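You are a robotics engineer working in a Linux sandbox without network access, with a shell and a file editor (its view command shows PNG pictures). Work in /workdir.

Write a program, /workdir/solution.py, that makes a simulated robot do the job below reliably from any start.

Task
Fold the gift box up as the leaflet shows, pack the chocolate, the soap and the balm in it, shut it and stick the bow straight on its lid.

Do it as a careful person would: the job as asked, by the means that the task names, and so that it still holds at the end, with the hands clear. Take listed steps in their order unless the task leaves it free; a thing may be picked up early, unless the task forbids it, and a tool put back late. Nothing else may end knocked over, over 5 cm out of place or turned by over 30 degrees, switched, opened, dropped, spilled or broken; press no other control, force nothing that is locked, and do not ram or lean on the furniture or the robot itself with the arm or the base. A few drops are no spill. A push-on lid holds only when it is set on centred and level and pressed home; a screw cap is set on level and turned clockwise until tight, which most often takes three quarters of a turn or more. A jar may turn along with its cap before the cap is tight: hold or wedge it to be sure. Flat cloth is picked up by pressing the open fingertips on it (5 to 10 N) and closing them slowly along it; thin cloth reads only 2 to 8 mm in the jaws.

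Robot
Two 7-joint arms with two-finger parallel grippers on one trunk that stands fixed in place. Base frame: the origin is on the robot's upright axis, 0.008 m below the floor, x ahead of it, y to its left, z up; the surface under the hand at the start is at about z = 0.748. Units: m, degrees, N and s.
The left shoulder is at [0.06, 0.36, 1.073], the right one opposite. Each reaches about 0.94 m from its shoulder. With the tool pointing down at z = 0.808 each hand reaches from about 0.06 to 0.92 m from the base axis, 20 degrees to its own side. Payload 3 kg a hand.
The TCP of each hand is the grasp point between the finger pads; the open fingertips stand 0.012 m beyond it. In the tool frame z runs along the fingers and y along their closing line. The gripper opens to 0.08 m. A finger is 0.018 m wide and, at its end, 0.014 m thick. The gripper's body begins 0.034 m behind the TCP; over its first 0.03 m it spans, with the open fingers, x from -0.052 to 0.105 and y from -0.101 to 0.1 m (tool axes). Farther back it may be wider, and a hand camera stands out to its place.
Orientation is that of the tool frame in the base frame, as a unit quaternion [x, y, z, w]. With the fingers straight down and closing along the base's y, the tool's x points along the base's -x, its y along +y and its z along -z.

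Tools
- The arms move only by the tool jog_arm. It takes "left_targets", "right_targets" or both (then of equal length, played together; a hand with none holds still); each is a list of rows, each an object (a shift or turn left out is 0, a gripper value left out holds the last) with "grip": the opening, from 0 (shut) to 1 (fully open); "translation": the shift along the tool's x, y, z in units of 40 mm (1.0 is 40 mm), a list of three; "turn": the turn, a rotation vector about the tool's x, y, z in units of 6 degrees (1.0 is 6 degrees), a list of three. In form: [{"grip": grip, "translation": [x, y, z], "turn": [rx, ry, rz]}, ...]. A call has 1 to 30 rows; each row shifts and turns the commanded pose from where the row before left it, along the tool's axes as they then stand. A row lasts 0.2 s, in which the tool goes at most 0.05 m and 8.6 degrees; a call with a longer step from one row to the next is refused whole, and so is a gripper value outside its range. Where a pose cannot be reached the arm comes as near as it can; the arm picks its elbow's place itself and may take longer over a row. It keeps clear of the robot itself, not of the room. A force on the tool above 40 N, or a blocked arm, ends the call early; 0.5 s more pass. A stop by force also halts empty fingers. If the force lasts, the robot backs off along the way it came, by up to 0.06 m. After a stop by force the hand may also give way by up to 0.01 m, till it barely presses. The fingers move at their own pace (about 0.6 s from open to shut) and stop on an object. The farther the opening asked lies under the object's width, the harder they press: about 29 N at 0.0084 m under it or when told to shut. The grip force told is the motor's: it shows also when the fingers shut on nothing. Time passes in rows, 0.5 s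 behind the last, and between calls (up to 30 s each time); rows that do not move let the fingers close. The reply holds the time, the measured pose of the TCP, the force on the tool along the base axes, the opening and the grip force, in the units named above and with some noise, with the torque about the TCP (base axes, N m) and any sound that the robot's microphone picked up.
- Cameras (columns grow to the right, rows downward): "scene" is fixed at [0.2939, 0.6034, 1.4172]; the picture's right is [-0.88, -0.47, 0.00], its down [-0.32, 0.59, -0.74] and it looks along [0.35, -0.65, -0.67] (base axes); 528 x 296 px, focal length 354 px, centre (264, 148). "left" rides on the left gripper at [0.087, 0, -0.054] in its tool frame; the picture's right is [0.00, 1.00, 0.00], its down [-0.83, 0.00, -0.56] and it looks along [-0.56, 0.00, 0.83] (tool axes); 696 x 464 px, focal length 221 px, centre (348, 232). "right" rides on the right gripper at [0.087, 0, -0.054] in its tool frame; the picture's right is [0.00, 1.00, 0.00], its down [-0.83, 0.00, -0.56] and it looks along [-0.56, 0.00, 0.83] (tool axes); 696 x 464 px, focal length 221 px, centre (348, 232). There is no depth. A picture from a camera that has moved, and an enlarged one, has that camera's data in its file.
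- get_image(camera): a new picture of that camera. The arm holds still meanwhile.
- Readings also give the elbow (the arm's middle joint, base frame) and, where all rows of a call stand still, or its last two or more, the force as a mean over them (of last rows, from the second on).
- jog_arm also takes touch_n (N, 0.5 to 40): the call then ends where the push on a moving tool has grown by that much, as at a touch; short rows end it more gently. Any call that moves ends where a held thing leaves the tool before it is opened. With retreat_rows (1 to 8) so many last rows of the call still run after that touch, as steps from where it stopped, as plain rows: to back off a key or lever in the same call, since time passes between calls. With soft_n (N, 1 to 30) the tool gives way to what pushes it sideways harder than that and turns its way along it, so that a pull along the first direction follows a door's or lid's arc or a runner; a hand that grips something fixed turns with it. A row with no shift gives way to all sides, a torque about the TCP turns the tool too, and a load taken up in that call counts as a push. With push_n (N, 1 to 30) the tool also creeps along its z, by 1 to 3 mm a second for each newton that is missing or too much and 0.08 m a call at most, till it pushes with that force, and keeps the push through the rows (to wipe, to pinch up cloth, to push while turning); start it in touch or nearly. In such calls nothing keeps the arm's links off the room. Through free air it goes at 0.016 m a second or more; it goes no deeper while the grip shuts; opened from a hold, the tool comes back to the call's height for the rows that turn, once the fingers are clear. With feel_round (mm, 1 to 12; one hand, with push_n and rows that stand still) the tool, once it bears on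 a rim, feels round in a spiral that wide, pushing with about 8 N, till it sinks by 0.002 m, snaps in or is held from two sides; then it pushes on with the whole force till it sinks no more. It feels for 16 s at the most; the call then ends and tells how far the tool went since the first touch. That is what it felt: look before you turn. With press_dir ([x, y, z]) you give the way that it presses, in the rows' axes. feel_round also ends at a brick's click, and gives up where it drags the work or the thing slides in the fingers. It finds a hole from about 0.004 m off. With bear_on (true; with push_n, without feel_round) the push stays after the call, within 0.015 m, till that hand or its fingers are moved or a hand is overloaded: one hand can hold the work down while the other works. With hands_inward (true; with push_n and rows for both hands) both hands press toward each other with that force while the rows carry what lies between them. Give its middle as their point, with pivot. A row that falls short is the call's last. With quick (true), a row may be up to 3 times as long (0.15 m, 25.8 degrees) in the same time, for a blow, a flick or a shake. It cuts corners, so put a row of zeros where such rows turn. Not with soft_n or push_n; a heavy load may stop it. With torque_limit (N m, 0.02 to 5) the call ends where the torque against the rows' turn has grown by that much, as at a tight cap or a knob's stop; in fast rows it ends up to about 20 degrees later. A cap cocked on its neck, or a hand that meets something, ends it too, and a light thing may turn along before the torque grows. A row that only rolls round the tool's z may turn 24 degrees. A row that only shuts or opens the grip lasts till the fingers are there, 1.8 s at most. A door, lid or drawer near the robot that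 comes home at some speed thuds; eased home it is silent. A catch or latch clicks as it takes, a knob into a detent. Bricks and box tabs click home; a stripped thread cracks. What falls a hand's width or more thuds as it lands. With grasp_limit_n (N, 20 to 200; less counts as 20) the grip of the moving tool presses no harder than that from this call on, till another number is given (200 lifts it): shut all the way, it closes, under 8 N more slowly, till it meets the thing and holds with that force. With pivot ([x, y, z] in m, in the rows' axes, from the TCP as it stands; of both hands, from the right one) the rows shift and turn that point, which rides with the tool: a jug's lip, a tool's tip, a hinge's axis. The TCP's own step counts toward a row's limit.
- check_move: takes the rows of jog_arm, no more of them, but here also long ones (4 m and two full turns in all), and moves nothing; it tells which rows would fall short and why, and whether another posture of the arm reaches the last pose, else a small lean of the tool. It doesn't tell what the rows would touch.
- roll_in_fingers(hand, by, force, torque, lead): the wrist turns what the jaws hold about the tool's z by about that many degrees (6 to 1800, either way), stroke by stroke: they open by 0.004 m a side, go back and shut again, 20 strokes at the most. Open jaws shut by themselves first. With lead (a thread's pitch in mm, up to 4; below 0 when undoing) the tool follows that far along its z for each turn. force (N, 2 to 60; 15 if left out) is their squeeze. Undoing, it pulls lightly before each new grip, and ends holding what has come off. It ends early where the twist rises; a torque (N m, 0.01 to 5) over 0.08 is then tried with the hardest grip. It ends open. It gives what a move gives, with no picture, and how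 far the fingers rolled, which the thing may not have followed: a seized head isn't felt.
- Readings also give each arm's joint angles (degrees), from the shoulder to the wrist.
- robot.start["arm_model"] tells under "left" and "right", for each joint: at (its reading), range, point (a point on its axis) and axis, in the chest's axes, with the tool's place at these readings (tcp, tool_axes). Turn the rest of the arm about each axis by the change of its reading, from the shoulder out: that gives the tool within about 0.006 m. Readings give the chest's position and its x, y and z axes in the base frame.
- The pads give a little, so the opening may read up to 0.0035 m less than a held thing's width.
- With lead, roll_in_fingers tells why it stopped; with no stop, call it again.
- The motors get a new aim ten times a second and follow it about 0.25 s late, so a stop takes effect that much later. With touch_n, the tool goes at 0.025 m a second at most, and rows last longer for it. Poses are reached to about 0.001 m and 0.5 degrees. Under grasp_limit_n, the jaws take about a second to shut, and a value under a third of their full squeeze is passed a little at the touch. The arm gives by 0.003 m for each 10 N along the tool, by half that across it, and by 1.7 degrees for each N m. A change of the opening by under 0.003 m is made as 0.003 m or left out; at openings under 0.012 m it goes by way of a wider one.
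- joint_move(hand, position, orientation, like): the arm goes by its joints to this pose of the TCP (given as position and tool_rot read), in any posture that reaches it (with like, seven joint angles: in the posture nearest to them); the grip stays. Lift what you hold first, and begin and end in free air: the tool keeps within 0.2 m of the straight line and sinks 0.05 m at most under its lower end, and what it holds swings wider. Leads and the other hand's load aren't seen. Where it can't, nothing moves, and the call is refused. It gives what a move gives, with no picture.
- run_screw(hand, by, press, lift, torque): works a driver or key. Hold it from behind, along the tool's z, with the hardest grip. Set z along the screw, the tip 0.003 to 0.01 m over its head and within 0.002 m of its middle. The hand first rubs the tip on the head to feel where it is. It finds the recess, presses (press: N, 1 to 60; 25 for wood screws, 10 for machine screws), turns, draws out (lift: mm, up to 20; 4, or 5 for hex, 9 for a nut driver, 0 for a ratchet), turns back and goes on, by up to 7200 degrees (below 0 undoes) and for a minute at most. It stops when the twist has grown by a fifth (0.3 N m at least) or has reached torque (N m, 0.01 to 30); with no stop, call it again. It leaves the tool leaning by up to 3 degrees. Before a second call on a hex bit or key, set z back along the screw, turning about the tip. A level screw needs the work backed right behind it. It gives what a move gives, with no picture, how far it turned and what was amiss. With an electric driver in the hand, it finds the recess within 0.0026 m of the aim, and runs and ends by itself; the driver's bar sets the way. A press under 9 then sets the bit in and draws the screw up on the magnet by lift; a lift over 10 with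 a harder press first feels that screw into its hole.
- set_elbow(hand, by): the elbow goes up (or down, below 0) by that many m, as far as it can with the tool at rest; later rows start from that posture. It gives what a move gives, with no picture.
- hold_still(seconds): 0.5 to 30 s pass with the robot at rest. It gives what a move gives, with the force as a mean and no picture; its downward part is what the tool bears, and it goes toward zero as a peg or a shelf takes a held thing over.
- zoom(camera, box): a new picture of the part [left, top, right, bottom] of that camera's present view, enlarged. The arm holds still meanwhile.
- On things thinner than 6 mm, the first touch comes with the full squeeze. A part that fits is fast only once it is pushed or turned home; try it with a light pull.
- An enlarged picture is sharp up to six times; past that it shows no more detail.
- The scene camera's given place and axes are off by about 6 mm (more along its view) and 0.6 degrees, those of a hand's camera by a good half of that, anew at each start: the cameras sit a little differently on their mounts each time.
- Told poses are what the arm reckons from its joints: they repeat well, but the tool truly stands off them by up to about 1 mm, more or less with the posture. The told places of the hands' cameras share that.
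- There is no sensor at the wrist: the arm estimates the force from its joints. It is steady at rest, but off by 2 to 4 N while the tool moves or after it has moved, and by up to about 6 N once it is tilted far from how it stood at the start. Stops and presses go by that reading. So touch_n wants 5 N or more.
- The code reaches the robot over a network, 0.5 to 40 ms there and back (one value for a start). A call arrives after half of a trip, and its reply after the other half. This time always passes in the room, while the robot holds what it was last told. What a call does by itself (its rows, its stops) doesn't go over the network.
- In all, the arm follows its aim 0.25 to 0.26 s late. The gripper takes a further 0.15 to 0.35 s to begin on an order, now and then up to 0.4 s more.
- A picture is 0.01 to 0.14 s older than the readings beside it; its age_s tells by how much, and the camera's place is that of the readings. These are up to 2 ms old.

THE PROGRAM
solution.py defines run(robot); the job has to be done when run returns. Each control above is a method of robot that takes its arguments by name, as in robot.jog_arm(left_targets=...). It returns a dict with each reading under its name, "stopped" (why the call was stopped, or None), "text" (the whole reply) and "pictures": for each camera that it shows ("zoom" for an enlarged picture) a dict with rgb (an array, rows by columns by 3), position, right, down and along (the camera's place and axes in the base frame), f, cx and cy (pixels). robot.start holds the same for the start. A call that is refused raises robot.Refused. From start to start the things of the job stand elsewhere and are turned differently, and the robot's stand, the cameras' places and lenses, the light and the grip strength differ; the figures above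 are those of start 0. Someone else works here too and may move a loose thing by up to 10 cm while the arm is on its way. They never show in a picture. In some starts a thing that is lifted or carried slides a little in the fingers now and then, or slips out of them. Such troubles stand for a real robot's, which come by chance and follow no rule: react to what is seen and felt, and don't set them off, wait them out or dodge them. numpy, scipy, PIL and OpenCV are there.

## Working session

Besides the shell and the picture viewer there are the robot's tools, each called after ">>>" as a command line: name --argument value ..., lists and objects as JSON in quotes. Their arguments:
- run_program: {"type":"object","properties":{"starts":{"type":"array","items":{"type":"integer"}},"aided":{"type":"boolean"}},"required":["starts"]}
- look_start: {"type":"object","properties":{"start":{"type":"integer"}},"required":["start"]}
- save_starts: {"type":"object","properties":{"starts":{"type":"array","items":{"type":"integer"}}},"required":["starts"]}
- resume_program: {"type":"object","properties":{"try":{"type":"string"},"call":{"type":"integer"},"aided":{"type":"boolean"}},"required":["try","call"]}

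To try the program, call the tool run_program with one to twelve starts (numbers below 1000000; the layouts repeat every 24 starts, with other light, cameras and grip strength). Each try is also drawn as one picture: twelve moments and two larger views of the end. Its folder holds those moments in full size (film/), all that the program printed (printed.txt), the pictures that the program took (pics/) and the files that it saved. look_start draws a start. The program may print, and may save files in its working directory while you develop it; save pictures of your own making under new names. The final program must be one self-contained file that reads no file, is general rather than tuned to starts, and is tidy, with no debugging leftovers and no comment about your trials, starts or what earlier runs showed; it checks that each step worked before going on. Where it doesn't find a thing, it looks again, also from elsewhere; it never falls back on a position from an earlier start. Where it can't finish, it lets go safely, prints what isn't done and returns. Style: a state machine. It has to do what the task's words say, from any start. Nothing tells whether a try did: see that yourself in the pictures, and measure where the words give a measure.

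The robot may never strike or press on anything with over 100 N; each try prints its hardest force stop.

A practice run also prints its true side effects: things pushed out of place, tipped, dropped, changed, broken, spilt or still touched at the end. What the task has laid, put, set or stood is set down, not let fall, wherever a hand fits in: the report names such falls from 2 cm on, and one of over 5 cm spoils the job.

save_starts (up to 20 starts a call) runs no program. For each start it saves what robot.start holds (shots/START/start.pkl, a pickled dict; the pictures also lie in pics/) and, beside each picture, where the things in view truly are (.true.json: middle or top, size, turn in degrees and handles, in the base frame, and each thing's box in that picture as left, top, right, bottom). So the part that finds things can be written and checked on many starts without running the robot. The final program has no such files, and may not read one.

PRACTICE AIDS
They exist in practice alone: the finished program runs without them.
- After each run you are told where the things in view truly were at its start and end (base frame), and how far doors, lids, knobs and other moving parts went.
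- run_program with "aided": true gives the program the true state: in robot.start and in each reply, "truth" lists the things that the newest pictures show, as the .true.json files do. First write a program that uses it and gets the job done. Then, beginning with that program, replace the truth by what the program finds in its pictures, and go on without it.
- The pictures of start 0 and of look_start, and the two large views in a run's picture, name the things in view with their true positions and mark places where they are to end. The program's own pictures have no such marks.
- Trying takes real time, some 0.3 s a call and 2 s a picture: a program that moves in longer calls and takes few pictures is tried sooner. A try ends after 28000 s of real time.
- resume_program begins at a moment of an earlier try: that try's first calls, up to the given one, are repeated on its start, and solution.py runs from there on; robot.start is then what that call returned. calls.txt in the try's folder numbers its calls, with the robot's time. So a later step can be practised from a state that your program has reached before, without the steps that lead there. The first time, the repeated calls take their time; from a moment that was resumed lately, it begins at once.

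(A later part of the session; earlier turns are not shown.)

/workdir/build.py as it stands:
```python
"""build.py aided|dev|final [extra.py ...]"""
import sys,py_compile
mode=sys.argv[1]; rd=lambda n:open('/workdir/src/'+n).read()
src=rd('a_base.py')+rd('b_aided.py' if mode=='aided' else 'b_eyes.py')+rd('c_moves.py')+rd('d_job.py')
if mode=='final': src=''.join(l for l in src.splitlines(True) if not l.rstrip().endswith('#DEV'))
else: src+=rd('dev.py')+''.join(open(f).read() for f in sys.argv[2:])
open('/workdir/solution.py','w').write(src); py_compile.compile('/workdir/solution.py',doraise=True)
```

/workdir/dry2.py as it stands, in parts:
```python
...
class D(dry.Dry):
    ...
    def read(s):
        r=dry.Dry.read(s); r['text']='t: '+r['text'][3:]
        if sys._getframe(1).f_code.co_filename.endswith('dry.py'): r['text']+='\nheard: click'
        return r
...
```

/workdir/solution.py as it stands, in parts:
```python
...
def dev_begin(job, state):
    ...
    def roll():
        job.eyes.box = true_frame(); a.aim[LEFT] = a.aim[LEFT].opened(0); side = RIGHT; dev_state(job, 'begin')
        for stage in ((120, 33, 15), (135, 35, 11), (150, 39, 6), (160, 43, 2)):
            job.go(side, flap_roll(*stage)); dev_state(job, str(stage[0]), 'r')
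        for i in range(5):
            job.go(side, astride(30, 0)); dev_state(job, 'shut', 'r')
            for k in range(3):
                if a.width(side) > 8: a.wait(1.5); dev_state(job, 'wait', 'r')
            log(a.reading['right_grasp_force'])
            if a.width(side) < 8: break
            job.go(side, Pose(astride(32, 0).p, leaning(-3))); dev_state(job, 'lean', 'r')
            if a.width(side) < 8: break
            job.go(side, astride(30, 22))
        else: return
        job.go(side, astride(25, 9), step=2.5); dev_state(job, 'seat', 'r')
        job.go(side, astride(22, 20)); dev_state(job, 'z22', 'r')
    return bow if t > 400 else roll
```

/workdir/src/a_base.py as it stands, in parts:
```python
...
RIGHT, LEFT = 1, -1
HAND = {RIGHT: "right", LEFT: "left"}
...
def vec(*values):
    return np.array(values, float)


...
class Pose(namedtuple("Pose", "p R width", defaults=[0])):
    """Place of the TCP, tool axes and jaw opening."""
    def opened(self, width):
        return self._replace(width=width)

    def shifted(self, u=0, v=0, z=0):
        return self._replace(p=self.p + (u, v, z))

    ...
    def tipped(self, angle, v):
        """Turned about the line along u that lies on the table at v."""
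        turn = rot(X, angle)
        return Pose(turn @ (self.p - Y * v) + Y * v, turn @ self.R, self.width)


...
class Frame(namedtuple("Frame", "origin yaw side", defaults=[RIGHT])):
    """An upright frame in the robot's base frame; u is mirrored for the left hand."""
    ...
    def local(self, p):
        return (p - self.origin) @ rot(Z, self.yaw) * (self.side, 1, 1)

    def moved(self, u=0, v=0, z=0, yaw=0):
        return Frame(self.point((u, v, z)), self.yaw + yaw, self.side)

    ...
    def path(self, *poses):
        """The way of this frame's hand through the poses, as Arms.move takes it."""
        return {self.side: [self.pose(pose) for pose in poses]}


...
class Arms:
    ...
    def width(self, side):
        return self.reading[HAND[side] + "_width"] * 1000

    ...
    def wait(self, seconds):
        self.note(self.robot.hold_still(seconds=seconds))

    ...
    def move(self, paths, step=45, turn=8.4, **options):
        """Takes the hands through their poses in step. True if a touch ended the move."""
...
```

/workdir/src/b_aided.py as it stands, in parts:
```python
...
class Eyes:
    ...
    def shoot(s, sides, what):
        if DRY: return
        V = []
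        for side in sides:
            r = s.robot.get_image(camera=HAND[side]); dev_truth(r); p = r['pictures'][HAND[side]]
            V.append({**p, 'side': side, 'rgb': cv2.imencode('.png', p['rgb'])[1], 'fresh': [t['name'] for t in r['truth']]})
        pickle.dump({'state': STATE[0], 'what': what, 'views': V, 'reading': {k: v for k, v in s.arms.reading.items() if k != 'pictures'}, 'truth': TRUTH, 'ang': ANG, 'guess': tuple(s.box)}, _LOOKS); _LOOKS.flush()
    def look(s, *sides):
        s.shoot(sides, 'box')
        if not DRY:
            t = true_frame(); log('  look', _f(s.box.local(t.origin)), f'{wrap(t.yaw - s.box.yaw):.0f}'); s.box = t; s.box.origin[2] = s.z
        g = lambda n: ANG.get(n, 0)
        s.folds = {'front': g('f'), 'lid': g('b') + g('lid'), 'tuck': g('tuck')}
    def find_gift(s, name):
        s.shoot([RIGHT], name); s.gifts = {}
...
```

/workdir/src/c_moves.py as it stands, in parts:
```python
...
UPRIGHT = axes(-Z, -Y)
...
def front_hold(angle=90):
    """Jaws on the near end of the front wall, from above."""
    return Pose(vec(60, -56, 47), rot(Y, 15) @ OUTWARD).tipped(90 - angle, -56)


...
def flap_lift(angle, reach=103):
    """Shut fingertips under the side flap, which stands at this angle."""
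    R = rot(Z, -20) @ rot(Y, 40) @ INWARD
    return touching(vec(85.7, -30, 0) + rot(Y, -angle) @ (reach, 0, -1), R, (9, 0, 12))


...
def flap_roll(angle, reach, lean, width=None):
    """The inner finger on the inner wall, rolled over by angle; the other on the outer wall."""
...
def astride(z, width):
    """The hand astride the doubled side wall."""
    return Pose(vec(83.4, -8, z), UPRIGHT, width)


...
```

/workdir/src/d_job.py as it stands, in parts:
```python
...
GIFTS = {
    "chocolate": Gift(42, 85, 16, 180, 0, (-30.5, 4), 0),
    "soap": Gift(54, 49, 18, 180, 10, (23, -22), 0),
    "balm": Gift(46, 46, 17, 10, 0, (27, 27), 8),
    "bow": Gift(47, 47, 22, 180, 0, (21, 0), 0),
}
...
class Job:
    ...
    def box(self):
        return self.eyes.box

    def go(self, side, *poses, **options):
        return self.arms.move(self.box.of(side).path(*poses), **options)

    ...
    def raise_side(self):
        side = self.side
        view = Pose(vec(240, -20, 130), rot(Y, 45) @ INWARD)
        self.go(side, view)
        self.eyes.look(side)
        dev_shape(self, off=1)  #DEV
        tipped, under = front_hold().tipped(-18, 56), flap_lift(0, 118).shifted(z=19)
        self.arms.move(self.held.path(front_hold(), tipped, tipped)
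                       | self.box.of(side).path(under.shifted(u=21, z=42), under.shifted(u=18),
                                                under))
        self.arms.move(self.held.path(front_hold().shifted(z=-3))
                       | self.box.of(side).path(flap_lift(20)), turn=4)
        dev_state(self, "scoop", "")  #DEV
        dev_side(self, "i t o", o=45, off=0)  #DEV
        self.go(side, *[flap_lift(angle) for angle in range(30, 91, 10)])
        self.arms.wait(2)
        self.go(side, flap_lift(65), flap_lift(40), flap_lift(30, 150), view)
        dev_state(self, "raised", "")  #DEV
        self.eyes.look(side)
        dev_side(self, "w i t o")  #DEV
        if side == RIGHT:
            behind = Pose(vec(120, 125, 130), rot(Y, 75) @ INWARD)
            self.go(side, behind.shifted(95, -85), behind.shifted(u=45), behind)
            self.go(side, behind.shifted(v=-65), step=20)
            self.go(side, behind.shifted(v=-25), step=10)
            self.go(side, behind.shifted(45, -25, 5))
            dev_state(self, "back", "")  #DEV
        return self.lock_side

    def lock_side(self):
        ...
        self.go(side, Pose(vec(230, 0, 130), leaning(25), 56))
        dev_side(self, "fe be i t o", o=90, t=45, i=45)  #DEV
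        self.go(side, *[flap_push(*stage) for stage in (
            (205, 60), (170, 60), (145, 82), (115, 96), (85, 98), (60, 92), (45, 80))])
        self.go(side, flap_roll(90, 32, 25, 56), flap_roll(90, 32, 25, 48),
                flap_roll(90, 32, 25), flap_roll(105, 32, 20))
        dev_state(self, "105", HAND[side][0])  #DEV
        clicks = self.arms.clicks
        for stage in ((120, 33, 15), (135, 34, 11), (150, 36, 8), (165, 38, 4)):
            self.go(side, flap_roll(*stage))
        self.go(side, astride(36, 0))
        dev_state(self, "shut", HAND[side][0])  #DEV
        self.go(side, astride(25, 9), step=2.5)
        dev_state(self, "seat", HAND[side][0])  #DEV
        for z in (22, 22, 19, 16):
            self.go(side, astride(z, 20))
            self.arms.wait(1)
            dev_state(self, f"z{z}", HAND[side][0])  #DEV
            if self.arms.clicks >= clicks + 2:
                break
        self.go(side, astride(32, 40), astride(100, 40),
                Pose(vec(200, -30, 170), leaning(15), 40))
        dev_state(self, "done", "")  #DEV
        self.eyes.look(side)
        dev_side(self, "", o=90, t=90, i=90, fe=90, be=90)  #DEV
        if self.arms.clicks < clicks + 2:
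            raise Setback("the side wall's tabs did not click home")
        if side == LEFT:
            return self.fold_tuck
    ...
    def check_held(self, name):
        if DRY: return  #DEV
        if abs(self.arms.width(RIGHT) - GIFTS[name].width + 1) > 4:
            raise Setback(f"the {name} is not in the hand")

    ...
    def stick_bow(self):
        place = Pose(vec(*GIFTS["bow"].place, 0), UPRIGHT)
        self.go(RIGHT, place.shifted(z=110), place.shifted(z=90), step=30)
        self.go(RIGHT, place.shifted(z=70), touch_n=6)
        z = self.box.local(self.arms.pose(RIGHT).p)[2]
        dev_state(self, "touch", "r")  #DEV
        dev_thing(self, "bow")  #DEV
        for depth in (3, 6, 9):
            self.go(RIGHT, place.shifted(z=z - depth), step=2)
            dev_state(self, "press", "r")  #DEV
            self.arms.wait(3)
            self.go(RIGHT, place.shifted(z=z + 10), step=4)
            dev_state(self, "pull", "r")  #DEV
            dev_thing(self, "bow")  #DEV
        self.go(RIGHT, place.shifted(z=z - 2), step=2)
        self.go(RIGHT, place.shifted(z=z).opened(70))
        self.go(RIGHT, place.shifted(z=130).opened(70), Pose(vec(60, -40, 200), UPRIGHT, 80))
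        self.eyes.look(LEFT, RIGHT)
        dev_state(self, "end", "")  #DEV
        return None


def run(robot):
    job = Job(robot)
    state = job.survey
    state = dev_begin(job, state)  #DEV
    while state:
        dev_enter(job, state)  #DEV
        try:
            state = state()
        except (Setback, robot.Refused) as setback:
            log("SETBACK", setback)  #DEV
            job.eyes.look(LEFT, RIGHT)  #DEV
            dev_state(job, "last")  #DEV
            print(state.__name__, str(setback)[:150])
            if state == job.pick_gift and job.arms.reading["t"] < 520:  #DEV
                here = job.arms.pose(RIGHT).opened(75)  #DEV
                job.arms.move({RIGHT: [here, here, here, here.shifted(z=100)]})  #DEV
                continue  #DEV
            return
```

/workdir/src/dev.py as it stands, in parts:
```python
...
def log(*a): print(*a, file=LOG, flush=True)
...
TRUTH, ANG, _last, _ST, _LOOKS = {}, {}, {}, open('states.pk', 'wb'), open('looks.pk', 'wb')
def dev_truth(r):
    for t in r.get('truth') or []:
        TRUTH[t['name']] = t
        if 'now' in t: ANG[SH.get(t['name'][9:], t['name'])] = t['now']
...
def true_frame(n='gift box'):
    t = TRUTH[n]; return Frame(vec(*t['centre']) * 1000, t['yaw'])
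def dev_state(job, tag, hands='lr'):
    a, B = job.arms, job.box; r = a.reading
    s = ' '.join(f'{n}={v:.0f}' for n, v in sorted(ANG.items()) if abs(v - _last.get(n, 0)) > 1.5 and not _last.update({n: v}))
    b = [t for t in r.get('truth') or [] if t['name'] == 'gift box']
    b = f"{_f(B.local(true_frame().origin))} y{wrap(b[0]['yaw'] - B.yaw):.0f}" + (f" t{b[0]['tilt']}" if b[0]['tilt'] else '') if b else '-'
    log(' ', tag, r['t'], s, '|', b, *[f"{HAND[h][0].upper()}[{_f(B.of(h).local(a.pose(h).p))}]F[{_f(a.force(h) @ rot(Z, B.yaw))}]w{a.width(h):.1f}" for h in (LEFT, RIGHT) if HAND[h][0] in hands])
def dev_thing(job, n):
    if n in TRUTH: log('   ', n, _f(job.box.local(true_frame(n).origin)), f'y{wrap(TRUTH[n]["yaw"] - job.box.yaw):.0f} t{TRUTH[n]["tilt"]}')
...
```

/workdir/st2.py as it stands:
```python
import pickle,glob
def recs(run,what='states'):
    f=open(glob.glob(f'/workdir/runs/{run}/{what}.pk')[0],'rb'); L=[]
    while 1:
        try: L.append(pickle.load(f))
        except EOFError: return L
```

>>> resume_program --try "057_start2" --call 302 --aided true

```text
start 2: the program ran to its end; ended at 529 s after 17 calls; force stops 0; side effects: none; picture: runs/058_start2/film.png
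truly, at the start (base frame, m): gift box middle [0.564, 0.259, 0.732], turned -102.0 degrees; chocolate middle [0.559, -0.088, 0.747], turned -95.0 degrees; gift box inside top [0.568, 0.258, 0.733], turned -102.0 degrees; soap middle [0.551, -0.001, 0.748], turned -95.0 degrees; balm middle [0.646, -0.009, 0.747], turned -95.0 degrees; bow middle [0.715, -0.088, 0.75], turned -95.0 degrees; gift box front wall middle [0.48, 0.277, 0.732], turned to 0.0 degrees (shut 90.0, open 0.0); gift box left front ear middle [0.504, 0.382, 0.732], turned to -0.0 degrees (shut 90.0, open 0.0); gift box left outer wall middle [0.588, 0.372, 0.732], turned to -0.0 degrees (shut 90.0, open 0.0); gift box left wall top middle [0.595, 0.404, 0.732], turned to 0.0 degrees (shut 90.0, open 0.0); gift box right front ear middle [0.459, 0.171, 0.732], turned to -0.0 degrees (shut 90.0, open 0.0); gift box left inner wall middle [0.602, 0.435, 0.732], turned to 0.0 degrees (shut 90.0, open 0.0); gift box back wall middle [0.648, 0.24, 0.732], turned to -0.0 degrees (shut 90.0, open 0.0); gift box left back ear middle [0.669, 0.347, 0.732], turned to 0.0 degrees (shut 90.0, open 0.0); gift box right outer wall middle [0.539, 0.145, 0.732], turned to -0.0 degrees (shut 90.0, open 0.0); gift box right wall top middle [0.533, 0.114, 0.732], turned to 0.0 degrees (shut 90.0, open 0.0)
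truly, at the end (base frame, m): gift box middle [0.561, 0.228, 0.732], turned -81.0 degrees; chocolate middle [0.561, 0.257, 0.741], turned -81.0 degrees; gift box inside top [0.565, 0.228, 0.733], turned -81.0 degrees; soap middle [0.543, 0.202, 0.742], turned -80.0 degrees; balm middle [0.591, 0.205, 0.741], turned -81.0 degrees; bow middle [0.563, 0.208, 0.802], turned -81.0 degrees; gift box lid middle [0.561, 0.228, 0.79], turned to 91.5 degrees (shut 90.0, open 0.0); gift box tuck flap middle [0.507, 0.22, 0.761], turned to 88.1 degrees (shut 90.0, open 0.0); gift box front wall middle [0.505, 0.219, 0.761], turned to 89.4 degrees (shut 90.0, open 0.0); gift box back wall middle [0.616, 0.236, 0.762], turned to 90.7 degrees (shut 90.0, open 0.0); gift box right wall top middle [0.573, 0.145, 0.792], turned to 88.3 degrees (shut 90.0, open 0.0); gift box right lid wing middle [0.572, 0.151, 0.767], turned to 89.0 degrees (shut 90.0, open 0.0); gift box right inner wall middle [0.573, 0.148, 0.762], turned to 91.0 degrees (shut 90.0, open 0.0); gift box right outer wall middle [0.574, 0.143, 0.762], turned to 89.6 degrees (shut 90.0, open 0.0); gift box left wall top middle [0.548, 0.311, 0.792], turned to 90.0 degrees (shut 90.0, open 0.0); gift box right front ear middle [0.542, 0.14, 0.76], turned to 89.5 degrees (shut 90.0, open 0.0)
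truly, parts that move: gift box front wall turns from 90 (shut) to 0 (open) degrees: 0 at the start, -3.4 to 90.6 on the way, 89.4 at the end; gift box left front ear turns from 90 (shut) to 0 (open) degrees: -0 at the start, -0 to 137.3 on the way, 89.5 at the end; gift box left outer wall turns from 90 (shut) to 0 (open) degrees: -0 at the start, -0.8 to 90.4 on the way, 89.6 at the end; gift box left wall top turns from 90 (shut) to 0 (open) degrees: 0 at the start, 0 to 103.8 on the way, 90 at the end; gift box right front ear turns from 90 (shut) to 0 (open) degrees: -0 at the start, -0 to 137.1 on the way, 89.5 at the end; gift box left inner wall turns from 90 (shut) to 0 (open) degrees: 0 at the start, 0 to 103.3 on the way, 90 at the end; gift box back wall turns from 90 (shut) to 0 (open) degrees: -0 at the start, -0.8 to 139.9 on the way, 90.7 at the end; gift box left back ear turns from 90 (shut) to 0 (open) degrees: 0 at the start, -1.2 to 142.8 on the way, 89.5 at the end
```

```bash
cd /workdir; cut -c1-150 runs/058_start2/log.txt
```

```text
bow 489.8
  press 497.2 b=91 f=89 lid=92 rbe=90 rfe=90 ri=91 ro=90 rt=88 rw=89 tuck=88 | -1,1,0 y0 R[20,1,74]F[4,-2,19]w46.0
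  pull 63 499.1  | 0,1,0 y0 R[20,0,82]F[1,0,-1]w46.0
    bow 21,0,78 y0 t2
  press 506.6  | -1,1,0 y0 R[20,1,72]F[5,-3,22]w46.0
  pull 59 508.7  | 0,0,0 y0 R[20,-1,83]F[1,0,-1]w46.0
    bow 20,-1,80 y0 t2
  top 522.7  | 0,0,0 y0 R[20,-1,93]F[3,-4,14]w0.0
    bow 21,-1,70 y0 t2
  push 528.5 lt=90 | -8,0,0 y0 R[0,-1,77]F[0,0,1]w70.2
    bow 13,-1,70 y0 t2
{'name': 'gift box lid', 'centre': [0.561, 0.228, 0.79], 'moves': 'turns', 'axis': [0.15, -0.99, 0.0], 'pivot': [0.615, 0.236, 0.792], 'now': 91.5, 's
```

>>> resume_program --try "057_start7" --call 77 --aided true

```text
start 7: the program ran to its end; ended at 159 s after 9 calls; force stops 0; side effects: gift box front is still touched; gift box right roll is still touched; picture: runs/059_start7/film.png
truly, at the start (base frame, m): gift box middle [0.611, 0.29, 0.739], turned -119.0 degrees; chocolate middle [0.579, -0.146, 0.754], turned -94.0 degrees; gift box inside top [0.615, 0.288, 0.74], turned -119.0 degrees; soap middle [0.57, -0.059, 0.755], turned -94.0 degrees; balm middle [0.665, -0.065, 0.754], turned -94.0 degrees; bow middle [0.735, -0.143, 0.757], turned -94.0 degrees; gift box front wall middle [0.537, 0.332, 0.739], turned to 0.0 degrees (shut 90.0, open 0.0); gift box right front ear middle [0.485, 0.237, 0.739], turned to -0.0 degrees (shut 90.0, open 0.0); gift box left front ear middle [0.591, 0.425, 0.739], turned to -0.0 degrees (shut 90.0, open 0.0); gift box right outer wall middle [0.554, 0.189, 0.739], turned to -0.0 degrees (shut 90.0, open 0.0); gift box right wall top middle [0.538, 0.161, 0.739], turned to 0.0 degrees (shut 90.0, open 0.0); gift box left outer wall middle [0.668, 0.391, 0.739], turned to -0.0 degrees (shut 90.0, open 0.0); gift box back wall middle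 [0.686, 0.247, 0.739], turned to -0.0 degrees (shut 90.0, open 0.0); gift box right inner wall middle [0.523, 0.133, 0.739], turned to 0.0 degrees (shut 90.0, open 0.0); gift board middle [0.652, -0.107, 0.742], turned -94.0 degrees; gift box left wall top middle [0.684, 0.419, 0.739], turned to 0.0 degrees (shut 90.0, open 0.0)
truly, at the end (base frame, m): gift box middle [0.578, 0.242, 0.739], turned -82.0 degrees; chocolate middle [0.579, -0.146, 0.754], turned -94.0 degrees; gift box inside top [0.582, 0.243, 0.74], turned -82.0 degrees; soap middle [0.567, -0.042, 0.755], turned -94.0 degrees; balm middle [0.665, -0.065, 0.754], turned -94.0 degrees; bow middle [0.735, -0.143, 0.757], turned -94.0 degrees; gift box right outer wall middle [0.589, 0.157, 0.769], turned to 89.7 degrees (shut 90.0, open 0.0); gift box right inner wall middle [0.588, 0.162, 0.77], turned to 105.2 degrees (shut 90.0, open 0.0); gift box right front ear middle [0.557, 0.155, 0.767], turned to 89.5 degrees (shut 90.0, open 0.0); gift box right wall top middle [0.589, 0.159, 0.799], turned to 73.7 degrees (shut 90.0, open 0.0); gift box right back ear middle [0.623, 0.164, 0.769], turned to 89.5 degrees (shut 90.0, open 0.0); gift box left front ear middle [0.507, 0.342, 0.767], turned to 0.0 degrees (shut 90.0, open 0.0); gift box front wall middle [0.522, 0.235, 0.768], turned to 89.0 degrees (shut 90.0, open 0.0); gift box left outer wall middle [0.562, 0.357, 0.739], turned to 0.2 degrees (shut 90.0, open 0.0); gift box back wall middle [0.636, 0.25, 0.769], turned to 84.4 degrees (shut 90.0, open 0.0); gift box right lid wing middle [0.647, 0.151, 0.854], turned to 1.4 degrees (shut 90.0, open 0.0)
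truly, parts that move: gift box front wall turns from 90 (shut) to 0 (open) degrees: 0 at the start, -4 to 89.9 on the way, 89 at the end; gift box right front ear turns from 90 (shut) to 0 (open) degrees: -0 at the start, -0 to 137.6 on the way, 89.5 at the end; gift box left front ear turns from 90 (shut) to 0 (open) degrees: -0 at the start, -0 to -0 on the way, 0 at the end; gift box right outer wall turns from 90 (shut) to 0 (open) degrees: -0 at the start, -1.3 to 90.4 on the way, 89.7 at the end; gift box right wall top turns from 90 (shut) to 0 (open) degrees: 0 at the start, -0.1 to 100.2 on the way, 73.7 at the end; gift box left outer wall turns from 90 (shut) to 0 (open) degrees: -0 at the start, -1 to 0.5 on the way, 0.2 at the end; gift box back wall turns from 90 (shut) to 0 (open) degrees: -0 at the start, -1 to 140.5 on the way, 84.4 at the end; gift box right inner wall turns from 90 (shut) to 0 (open) degrees: 0 at the start, -0.1 to 105.8 on the way, 105.2 at the end
```

```bash
cd /workdir; cut -c1-150 runs/059_start7/log.txt; python3 - <<'E'
import st2
R=st2.recs('058_start2')
for r in R[-5:]:
    print(r['t'],[(t['name'][-4:],t['centre'],t.get('yaw')) for t in r['truth'] if t['name'] in('bow','gift box lid')],r['right_force'])
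E
```

```text
roll 148.2
  begin 148.2 b=84 f=89 rbe=91 rfe=90 ri=14 ro=90 rt=86 | 0,0,0 y0 L[58,-58,48]F[0,4,8]w2.0 R[74,-7,61]F[4,3,1]w37.6
  120 149.4 ri=20 rt=90 | 0,0,0 y0 R[73,-7,57]F[4,1,4]w35.6
   ! 151.6 stopped in row 1 (right hand): the held thing left the tool; the commanded pose is now the
  135 152.3 rbe=89 ri=38 rt=96 | -1,-1,0 y1 R[74,-7,46]F[1,2,1]w31.6
  150 153.5 b=86 ri=51 rt=99 | -1,-1,0 y0 R[75,-7,39]F[0,2,1]w25.6
  160 154.8 ri=60 | -1,-1,0 y0 R[77,-7,32]F[-1,1,1]w20.8
  shut 156.0 ri=106 rt=74 | -1,0,0 y0 R[84,-7,32]F[0,0,4]w6.4
21.0
  seat 157.4  | -1,0,0 y1 R[83,-7,28]F[0,-1,7]w8.8
  z22 158.6  | -1,0,0 y1 R[83,-7,28]F[1,-3,12]w20.0
522.7 [('bow', [0.564, 0.2, 0.802], -81.0), (' lid', [0.562, 0.222, 0.79], None)] [-3.3, -3.5, 13.9]
523.4 [('bow', [0.564, 0.2, 0.802], -81.0), (' lid', [0.562, 0.221, 0.79], None)] [0.8, -0.3, -1.2]
524.7 [('bow', [0.564, 0.2, 0.802], -81.0), (' lid', [0.562, 0.221, 0.79], None)] [0.6, -0.3, -0.6]
526.0 [('bow', [0.564, 0.2, 0.802], -81.0), (' lid', [0.562, 0.221, 0.79], None)] [0.2, -0.7, 1.7]
528.5 [('bow', [0.563, 0.208, 0.802], -81.0), (' lid', [0.561, 0.228, 0.79], None)] [0.1, 0.0, 0.8]
```

```bash
cd /workdir && cat > tmp/tab.py <<'E'
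import sys; sys.path.insert(0,'/workdir')
import st2,numpy as np
def show(run,m,t0,t1):
    A={}; print(run,m)
    for r in st2.recs(run):
        fresh=''
        for t in r.get('truth') or []:
            if 'now' in t:
                A[t['name']]=t['now']
                for n in('outer wall','wall top','inner wall'):
                    if t['name']==f'gift box {m} {n}': fresh+=n[0]
        if t0<=r['t']<=t1:
            o,t,i=[A[f'gift box {m} {n}'] for n in('outer wall','wall top','inner wall')]; a=np.radians(np.cumsum([o,t,i])); L=np.array([60,4.7,61])
            print(' ',r['t'],o,t,i,fresh,'u=%.2f z=%.2f'%(85.7+L@np.cos(a),L@np.sin(a)),'w',r[m+'_width']*1000,'g',r[m+'_grasp_force'],'Fz',r[m+'_force'][2],'click' in r['text'])
if __name__=='__main__':
    for a in sys.argv[1:]:
        r,m,t0,t1=a.split(','); show(r,m,float(t0),float(t1))
E
python3 tmp/tab.py 059_start7,right,155,160 057_start2,right,151,158 057_start2,left,232,240 057_start19,right,146,153
cat > tmp/x1.py <<'E'

class Eyes:
    def __init__(s, robot, arms): s.box = None
def dev_begin(job, state):
    a = job.arms; t = a.reading['t']; dev_truth(a.reading); dev_truth(a.robot.get_image(camera='right'))
    def bow():
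        a.aim[RIGHT] = a.aim[RIGHT].opened(0)
        def sync():
            c = vec(*TRUTH['gift box lid']['centre']) * 1000; job.eyes.box = Frame(vec(c[0], c[1], 732), -81); dev_thing(job, 'bow'); log('     lid', c[:2])
            return job.box.local(true_frame('bow').origin)
        P = lambda z, w=0, u=20, v=0: Pose(vec(u, v, z), UPRIGHT, w)
        sync(); way = 1
        for z, sec in ((77, 0.5), (73, 1), (70, 3), (67, 3), (62, 3), (None, 3)):
            if z:
                job.go(RIGHT, P(84), step=10); job.go(RIGHT, P(z), step=2); a.wait(sec); dev_state(job, f'press {z}', 'r')
                job.go(RIGHT, P(75), step=3); job.go(RIGHT, P(77, 70))
            else:
                job.go(RIGHT, P(84), step=10); job.go(RIGHT, P(76), step=2); job.go(RIGHT, P(77, 70)); job.go(RIGHT, P(110, 70)); job.go(RIGHT, P(110))
                job.go(RIGHT, P(85), step=2); a.wait(3); dev_state(job, 'top', 'r'); job.go(RIGHT, P(110)); job.go(RIGHT, P(110, 70)); job.go(RIGHT, P(77, 70), step=10)
            job.go(RIGHT, P(77, 70, 20 + 20 * way), step=2); dev_state(job, 'push', 'r'); b = sync(); way = -way
            job.go(RIGHT, P(76, 70, *b[:2])); job.go(RIGHT, P(76, 0, *b[:2])); job.go(RIGHT, P(84, 0, *b[:2]), step=1); dev_state(job, 'pull', 'r'); sync()
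    return bow
E
python3 build.py aided tmp/x1.py
```

```text
059_start7 right
  156.0 89.9 74.5 105.8 iow u=81.49 z=0.26 w 6.4 g 21.0 Fz 4.4 False
  157.4 89.7 74.1 104.8 oiw u=80.01 z=0.33 w 8.8 g 0.0 Fz 6.6 False
  158.6 89.7 73.7 105.2 oiw u=80.02 z=0.36 w 20.0 g 0.1 Fz 12.2 False
057_start2 right
  151.1 89.7 77.8 102.6 iow u=81.53 z=0.02 w 6.4 g 19.3 Fz -0.3 False
  152.6 89.5 87.2 92.1 oiw u=80.25 z=-0.72 w 9.0 g 0.1 Fz 3.1 False
  153.8 90.3 88.4 90.9 oiw u=80.26 z=-0.89 w 20.0 g 0.1 Fz 8.2 True
  155.3 90.3 88.4 90.9 oiw u=80.26 z=-0.89 w 20.0 g 0.1 Fz 8.0 False
  157.4 90.3 88.4 90.9  u=80.26 z=-0.89 w 40.0 g 0.0 Fz -1.0 False
057_start2 left
  232.6 90.4 72.4 103.3 iow u=76.64 z=0.53 w 9.0 g 14.1 Fz 4.6 False
  234.1 89.6 89.2 90.2 iow u=80.36 z=-0.89 w 9.2 g 0.1 Fz 4.3 True
  235.3 89.9 90.1 90.2 iow u=81.32 z=-1.00 w 20.2 g 0.2 Fz 12.1 False
  236.8 89.9 90.1 90.2 iow u=81.32 z=-1.00 w 20.2 g 0.0 Fz 12.2 False
  239.5 89.9 90.1 90.2  u=81.32 z=-1.00 w 40.300000000000004 g 0.0 Fz 0.0 False
057_start19 right
  146.4 90.2 76.7 103.7 iow u=81.55 z=0.07 w 6.6 g 18.7 Fz 2.7 False
  148.0 89.6 88.3 91.0 iow u=80.25 z=-0.82 w 9.299999999999999 g 0.7 Fz 5.7 True
  149.2 90.4 88.3 91.0 iow u=80.26 z=-0.89 w 20.299999999999997 g 0.0 Fz 10.0 False
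  150.7 90.4 88.3 91.0 iow u=80.26 z=-0.89 w 20.299999999999997 g 0.0 Fz 9.9 False
  152.6 90.4 88.3 91.0  u=80.26 z=-0.89 w 40.300000000000004 g 0.1 Fz -0.8 False
```

>>> resume_program --try "057_start2" --call 302 --aided true

```text
start 2: the program ran to its end; ended at 588 s after 60 calls; force stops 0; side effects: gift bow is still touched; picture: runs/060_start2/film.png
truly, at the start (base frame, m): gift box middle [0.564, 0.259, 0.732], turned -102.0 degrees; chocolate middle [0.559, -0.088, 0.747], turned -95.0 degrees; gift box inside top [0.568, 0.258, 0.733], turned -102.0 degrees; soap middle [0.551, -0.001, 0.748], turned -95.0 degrees; balm middle [0.646, -0.009, 0.747], turned -95.0 degrees; bow middle [0.715, -0.088, 0.75], turned -95.0 degrees; gift box front wall middle [0.48, 0.277, 0.732], turned to 0.0 degrees (shut 90.0, open 0.0); gift box left front ear middle [0.504, 0.382, 0.732], turned to -0.0 degrees (shut 90.0, open 0.0); gift box left outer wall middle [0.588, 0.372, 0.732], turned to -0.0 degrees (shut 90.0, open 0.0); gift box left wall top middle [0.595, 0.404, 0.732], turned to 0.0 degrees (shut 90.0, open 0.0); gift box right front ear middle [0.459, 0.171, 0.732], turned to -0.0 degrees (shut 90.0, open 0.0); gift box left inner wall middle [0.602, 0.435, 0.732], turned to 0.0 degrees (shut 90.0, open 0.0); gift box back wall middle [0.648, 0.24, 0.732], turned to -0.0 degrees (shut 90.0, open 0.0); gift box left back ear middle [0.669, 0.347, 0.732], turned to 0.0 degrees (shut 90.0, open 0.0); gift box right outer wall middle [0.539, 0.145, 0.732], turned to -0.0 degrees (shut 90.0, open 0.0); gift box right wall top middle [0.533, 0.114, 0.732], turned to 0.0 degrees (shut 90.0, open 0.0)
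truly, at the end (base frame, m): bow middle [0.565, 0.209, 0.81], turned -91.0 degrees; gift box lid middle [0.561, 0.229, 0.79], turned to 91.5 degrees (shut 90.0, open 0.0); gift box right wall top middle [0.573, 0.146, 0.792], turned to 88.3 degrees (shut 90.0, open 0.0); gift box right lid wing middle [0.572, 0.152, 0.767], turned to 89.0 degrees (shut 90.0, open 0.0); gift box back wall middle [0.616, 0.237, 0.762], turned to 90.7 degrees (shut 90.0, open 0.0); gift box right inner wall middle [0.572, 0.149, 0.762], turned to 91.0 degrees (shut 90.0, open 0.0); gift box tuck flap middle [0.507, 0.221, 0.761], turned to 88.1 degrees (shut 90.0, open 0.0); gift box front wall middle [0.505, 0.221, 0.761], turned to 89.4 degrees (shut 90.0, open 0.0); gift box right outer wall middle [0.573, 0.144, 0.762], turned to 89.6 degrees (shut 90.0, open 0.0); gift box right front ear middle [0.541, 0.142, 0.76], turned to 89.5 degrees (shut 90.0, open 0.0); gift box left wall top middle [0.549, 0.312, 0.792], turned to 90.0 degrees (shut 90.0, open 0.0); gift box left lid wing middle [0.55, 0.306, 0.767], turned to 88.3 degrees (shut 90.0, open 0.0); gift box left inner wall middle [0.549, 0.309, 0.762], turned to 90.0 degrees (shut 90.0, open 0.0); gift box left outer wall middle [0.549, 0.314, 0.762], turned to 89.6 degrees (shut 90.0, open 0.0); gift box left front ear middle [0.518, 0.307, 0.76], turned to 89.5 degrees (shut 90.0, open 0.0); gift board middle [0.632, -0.052, 0.735], turned -95.0 degrees
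truly, parts that move: gift box front wall turns from 90 (shut) to 0 (open) degrees: 0 at the start, 0 to 89.4 on the way, 89.4 at the end; gift box left front ear turns from 90 (shut) to 0 (open) degrees: -0 at the start, -0 to 89.5 on the way, 89.5 at the end; gift box left outer wall turns from 90 (shut) to 0 (open) degrees: -0 at the start, -0 to 89.6 on the way, 89.6 at the end; gift box left wall top turns from 90 (shut) to 0 (open) degrees: 0 at the start, 0 to 90 on the way, 90 at the end; gift box right front ear turns from 90 (shut) to 0 (open) degrees: -0 at the start, -0 to 89.5 on the way, 89.5 at the end; gift box left inner wall turns from 90 (shut) to 0 (open) degrees: 0 at the start, 0 to 90 on the way, 90 at the end; gift box back wall turns from 90 (shut) to 0 (open) degrees: -0 at the start, -0 to 91 on the way, 90.7 at the end; gift box left back ear turns from 90 (shut) to 0 (open) degrees: 0 at the start, 0 to 0 on the way, 0 at the end
```

```bash
cd /workdir; cut -c1-130 runs/060_start2/log.txt | tr '\n' ' ' | sed 's/  press/\n press/g; s/  top/\n top/g; s/  */ /g'
```

```text
bow 489.8 bow 23,-2,80 y0 t2 lid [563. 221.] 
 press 77 492.9 b=91 f=89 lfe=90 li=90 lid=92 lo=90 lt=90 lw=88 rfe=90 ri=91 ro=90 rt=88 rw=89 tuck=88 | - R[20,0,77]F[1,0,0]w46. push 497.4 | - R[39,0,77]F[-1,0,-2]w69.9 bow 28,0,70 y-1 t2 lid [563. 221.] pull 502.1 | - R[29,-1,84]F[0,0,-2]w46.0 bow 29,-1,79 y-1 t2 lid [563. 221.] 
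 press 73 506.0 | - R[20,0,75]F[1,-2,5]w46.0 push 510.4 | - R[0,0,77]F[2,1,-1]w69.9 bow 13,-1,70 y-1 t2 lid [563. 222.] pull 515.0 | - R[13,-2,84]F[0,1,-2]w46.0 bow 13,-1,78 y-1 t2 lid [563. 222.] 
 press 70 521.1 | - R[20,0,76]F[4,-3,12]w46.0 push 525.8 | - R[40,0,77]F[0,-1,0]w69.9 bow 30,-1,70 y-4 t2 lid [563. 222.] pull 530.5 | - R[30,-1,84]F[1,0,-2]w46.0 bow 30,0,78 y-4 t2 lid [563. 222.] 
 press 67 537.4 | - R[20,1,76]F[3,-3,15]w46.0 push 542.2 | - R[0,0,78]F[1,-2,-1]w69.9 bow 12,0,70 y-5 t2 lid [563. 222.] pull 546.8 | - R[13,0,84]F[-1,0,-2]w45.8 bow 13,0,77 y-5 t2 lid [563. 222.] 
 press 62 553.7 | - R[20,1,72]F[4,-4,19]w45.8 push 559.1 | - R[40,0,78]F[0,0,0]w69.7 bow 29,-3,70 y-9 t2 lid [563. 222.] pull 563.8 | - R[29,-3,84]F[1,0,-1]w45.3 bow 30,-3,78 y-9 t2 lid [563. 222.] 
 top 577.7 | - R[20,0,93]F[5,-3,13]w0.0 push 583.5 | - R[0,0,77]F[1,0,1]w69.9 bow 19,1,70 y-10 t2 lid [561. 229.] pull 588.1 | - R[20,1,84]F[1,1,-2]w45.3 bow 20,1,78 y-10 t2 lid [561. 229.] 
```

```bash
cd /workdir
python3 - <<'E'
import st2,numpy as np,cv2
L=st2.recs('057_start2','looks'); T=[]
for i,l in enumerate(L):
    if l['what'] in('soap','balm','bow') or (l['state']=='pick_gift' and 19<i<30): continue
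    for v in l['views']:
        im=cv2.resize(cv2.imdecode(v['rgb'],1)[:400,:,::-1],(220,126),interpolation=cv2.INTER_AREA)
        T.append(cv2.putText(im,f"{i}{'R' if v['side']>0 else 'L'} {l['state']}",(2,122),0,0.42,(0,255,0),1))
while len(T)%7: T.append(T[0]*0)
cv2.imwrite('tmp/m.png',np.vstack([np.hstack(T[i:i+7]) for i in range(0,len(T),7)]))
E
```

```text
(no output)
```

View /workdir/tmp/m.png

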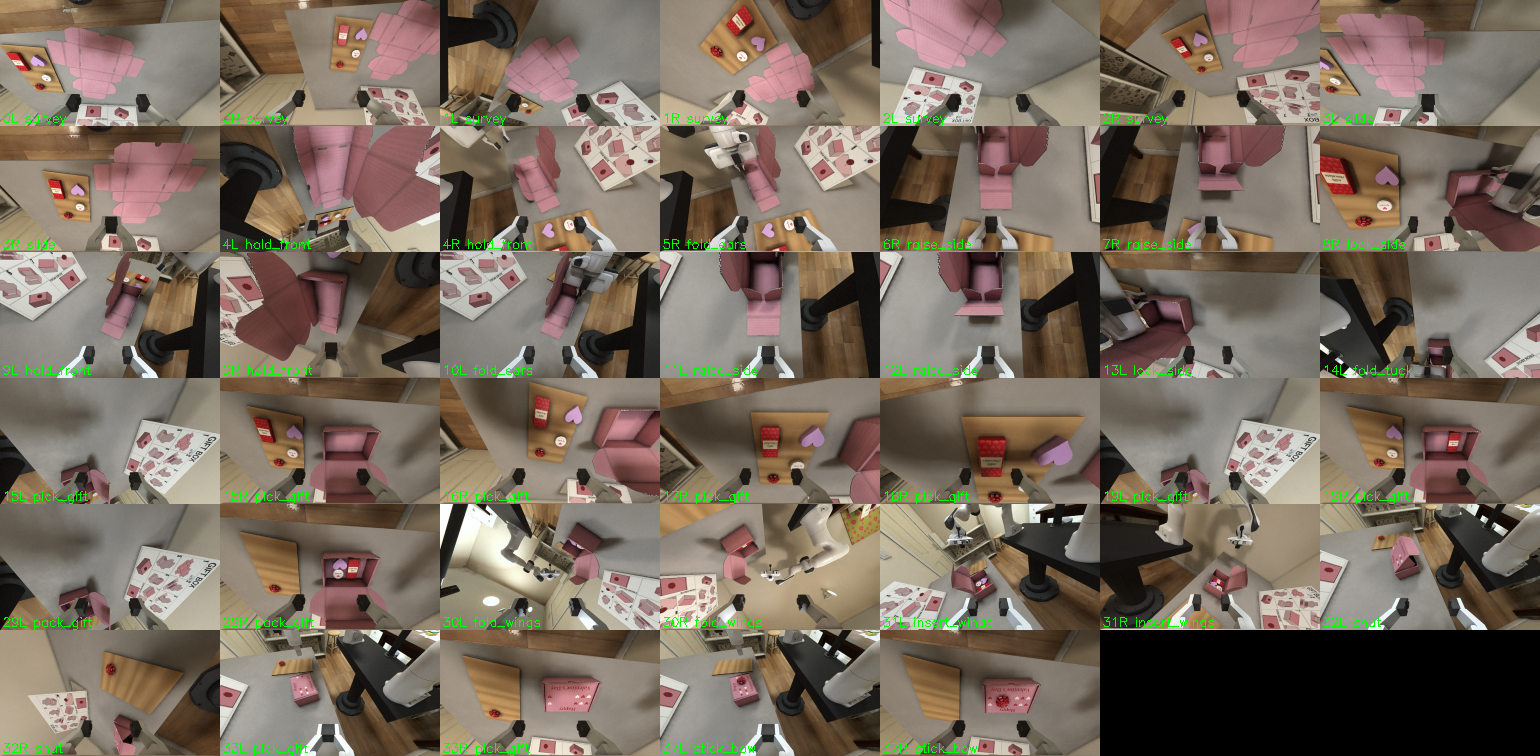

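```bash
cd /workdir && python3 - <<'E'
p='src/d_job.py'; s=open(p).read()
a=s.index("        for stage in ((120, 33, 15)"); b=s.index("        self.go(side, astride(32, 40)")
s=s[:a]+'''        for stage in ((120, 33, 15), (135, 35, 11), (150, 39, 6), (160, 43, 2)):
            self.go(side, flap_roll(*stage))
        for depth in (20, 17, 14, 14):
            self.go(side, astride(30, 21))
            self.go(side, astride(30, 0))
            for _ in range(3):
                if self.arms.width(side) > 7.5:
                    self.arms.wait(1.5)
            dev_state(self, "shut", HAND[side][0])  #DEV
            if self.arms.width(side) > 7.5:
                continue
            for pose in (astride(25, 0), astride(25, 9), astride(24, 0), astride(depth, 0),
                         astride(depth, 20)):
                self.go(side, pose, step=2.5)
                dev_state(self, "seat", HAND[side][0])  #DEV
                if self.arms.clicks >= clicks + 2:
                    break
            if self.arms.clicks >= clicks + 2:
                break
        self.go(side, astride(26, 20))
'''+s[b:]
s=s.replace("front_hold().tipped(-18, 56), flap_lift(0, 118).shifted(z=19)","front_hold().tipped(-21, 56), flap_lift(0, 118).shifted(z=24)")
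a=s.index('''        self.go(RIGHT, place.shifted(z=70), touch_n=6)'''); b=s.index("def run(robot)")
s=s[:a]+'''        self.check_held("bow")
        self.go(RIGHT, place.shifted(z=70), touch_n=6)
        dev_state(self, "touch", "r")  #DEV
        self.arms.move({RIGHT: [self.arms.aim[RIGHT].opened(65)]})
        self.go(RIGHT, place.shifted(z=110).opened(65), place.shifted(z=130).opened(80),
                grasp_limit_n=200)
        dev_thing(self, "bow")  #DEV
        return self.press_bow

    def press_bow(self):
        self.eyes.look(LEFT, RIGHT)
        place = Pose(vec(*GIFTS["bow"].place, 0), UPRIGHT)
        self.go(RIGHT, place.shifted(z=105))
        self.go(RIGHT, place.shifted(z=83), step=2.5)
        self.arms.wait(3)
        dev_state(self, "press", "r")  #DEV
        self.go(RIGHT, place.shifted(z=110).opened(70), step=10)
        self.go(RIGHT, place.shifted(z=78).opened(70), step=15)
        self.go(RIGHT, place.shifted(u=-17, z=78).opened(70), step=2.5)
        self.go(RIGHT, place.shifted(u=-8, z=80).opened(70), place.shifted(z=130).opened(80))
        dev_thing(self, "bow")  #DEV
        self.eyes.look(LEFT, RIGHT)
        dev_thing(self, "bow")  #DEV
        return None


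'''+s[b:]
s=s.replace("(21, 0), 0)","(20, 0), 0)")
open(p,'w').write(s)
p='src/b_aided.py'; s=open(p).read()
s=s.replace("            t = true_frame(); log(","""            t = true_frame()
            if 'gift box' not in s.fresh and 'gift box lid' in s.fresh:
                l = TRUTH['gift box lid']; t = Frame(vec(*l['pivot']) * 1000, np.degrees(np.arctan2(l['axis'][1], l['axis'][0]))).moved(0, -56)
            log(""")
s=s.replace("        pickle.dump({'state'","        s.fresh = sum((v['fresh'] for v in V), [])\n        pickle.dump({'state'")
open(p,'w').write(s)
E
python3 dry2.py 2>&1 | grep -E "SHORT|^t|Setb|Error" ; python3 build.py aided
```

```text
KeyError: 'chest position'
KeyError: 'chest position'
```

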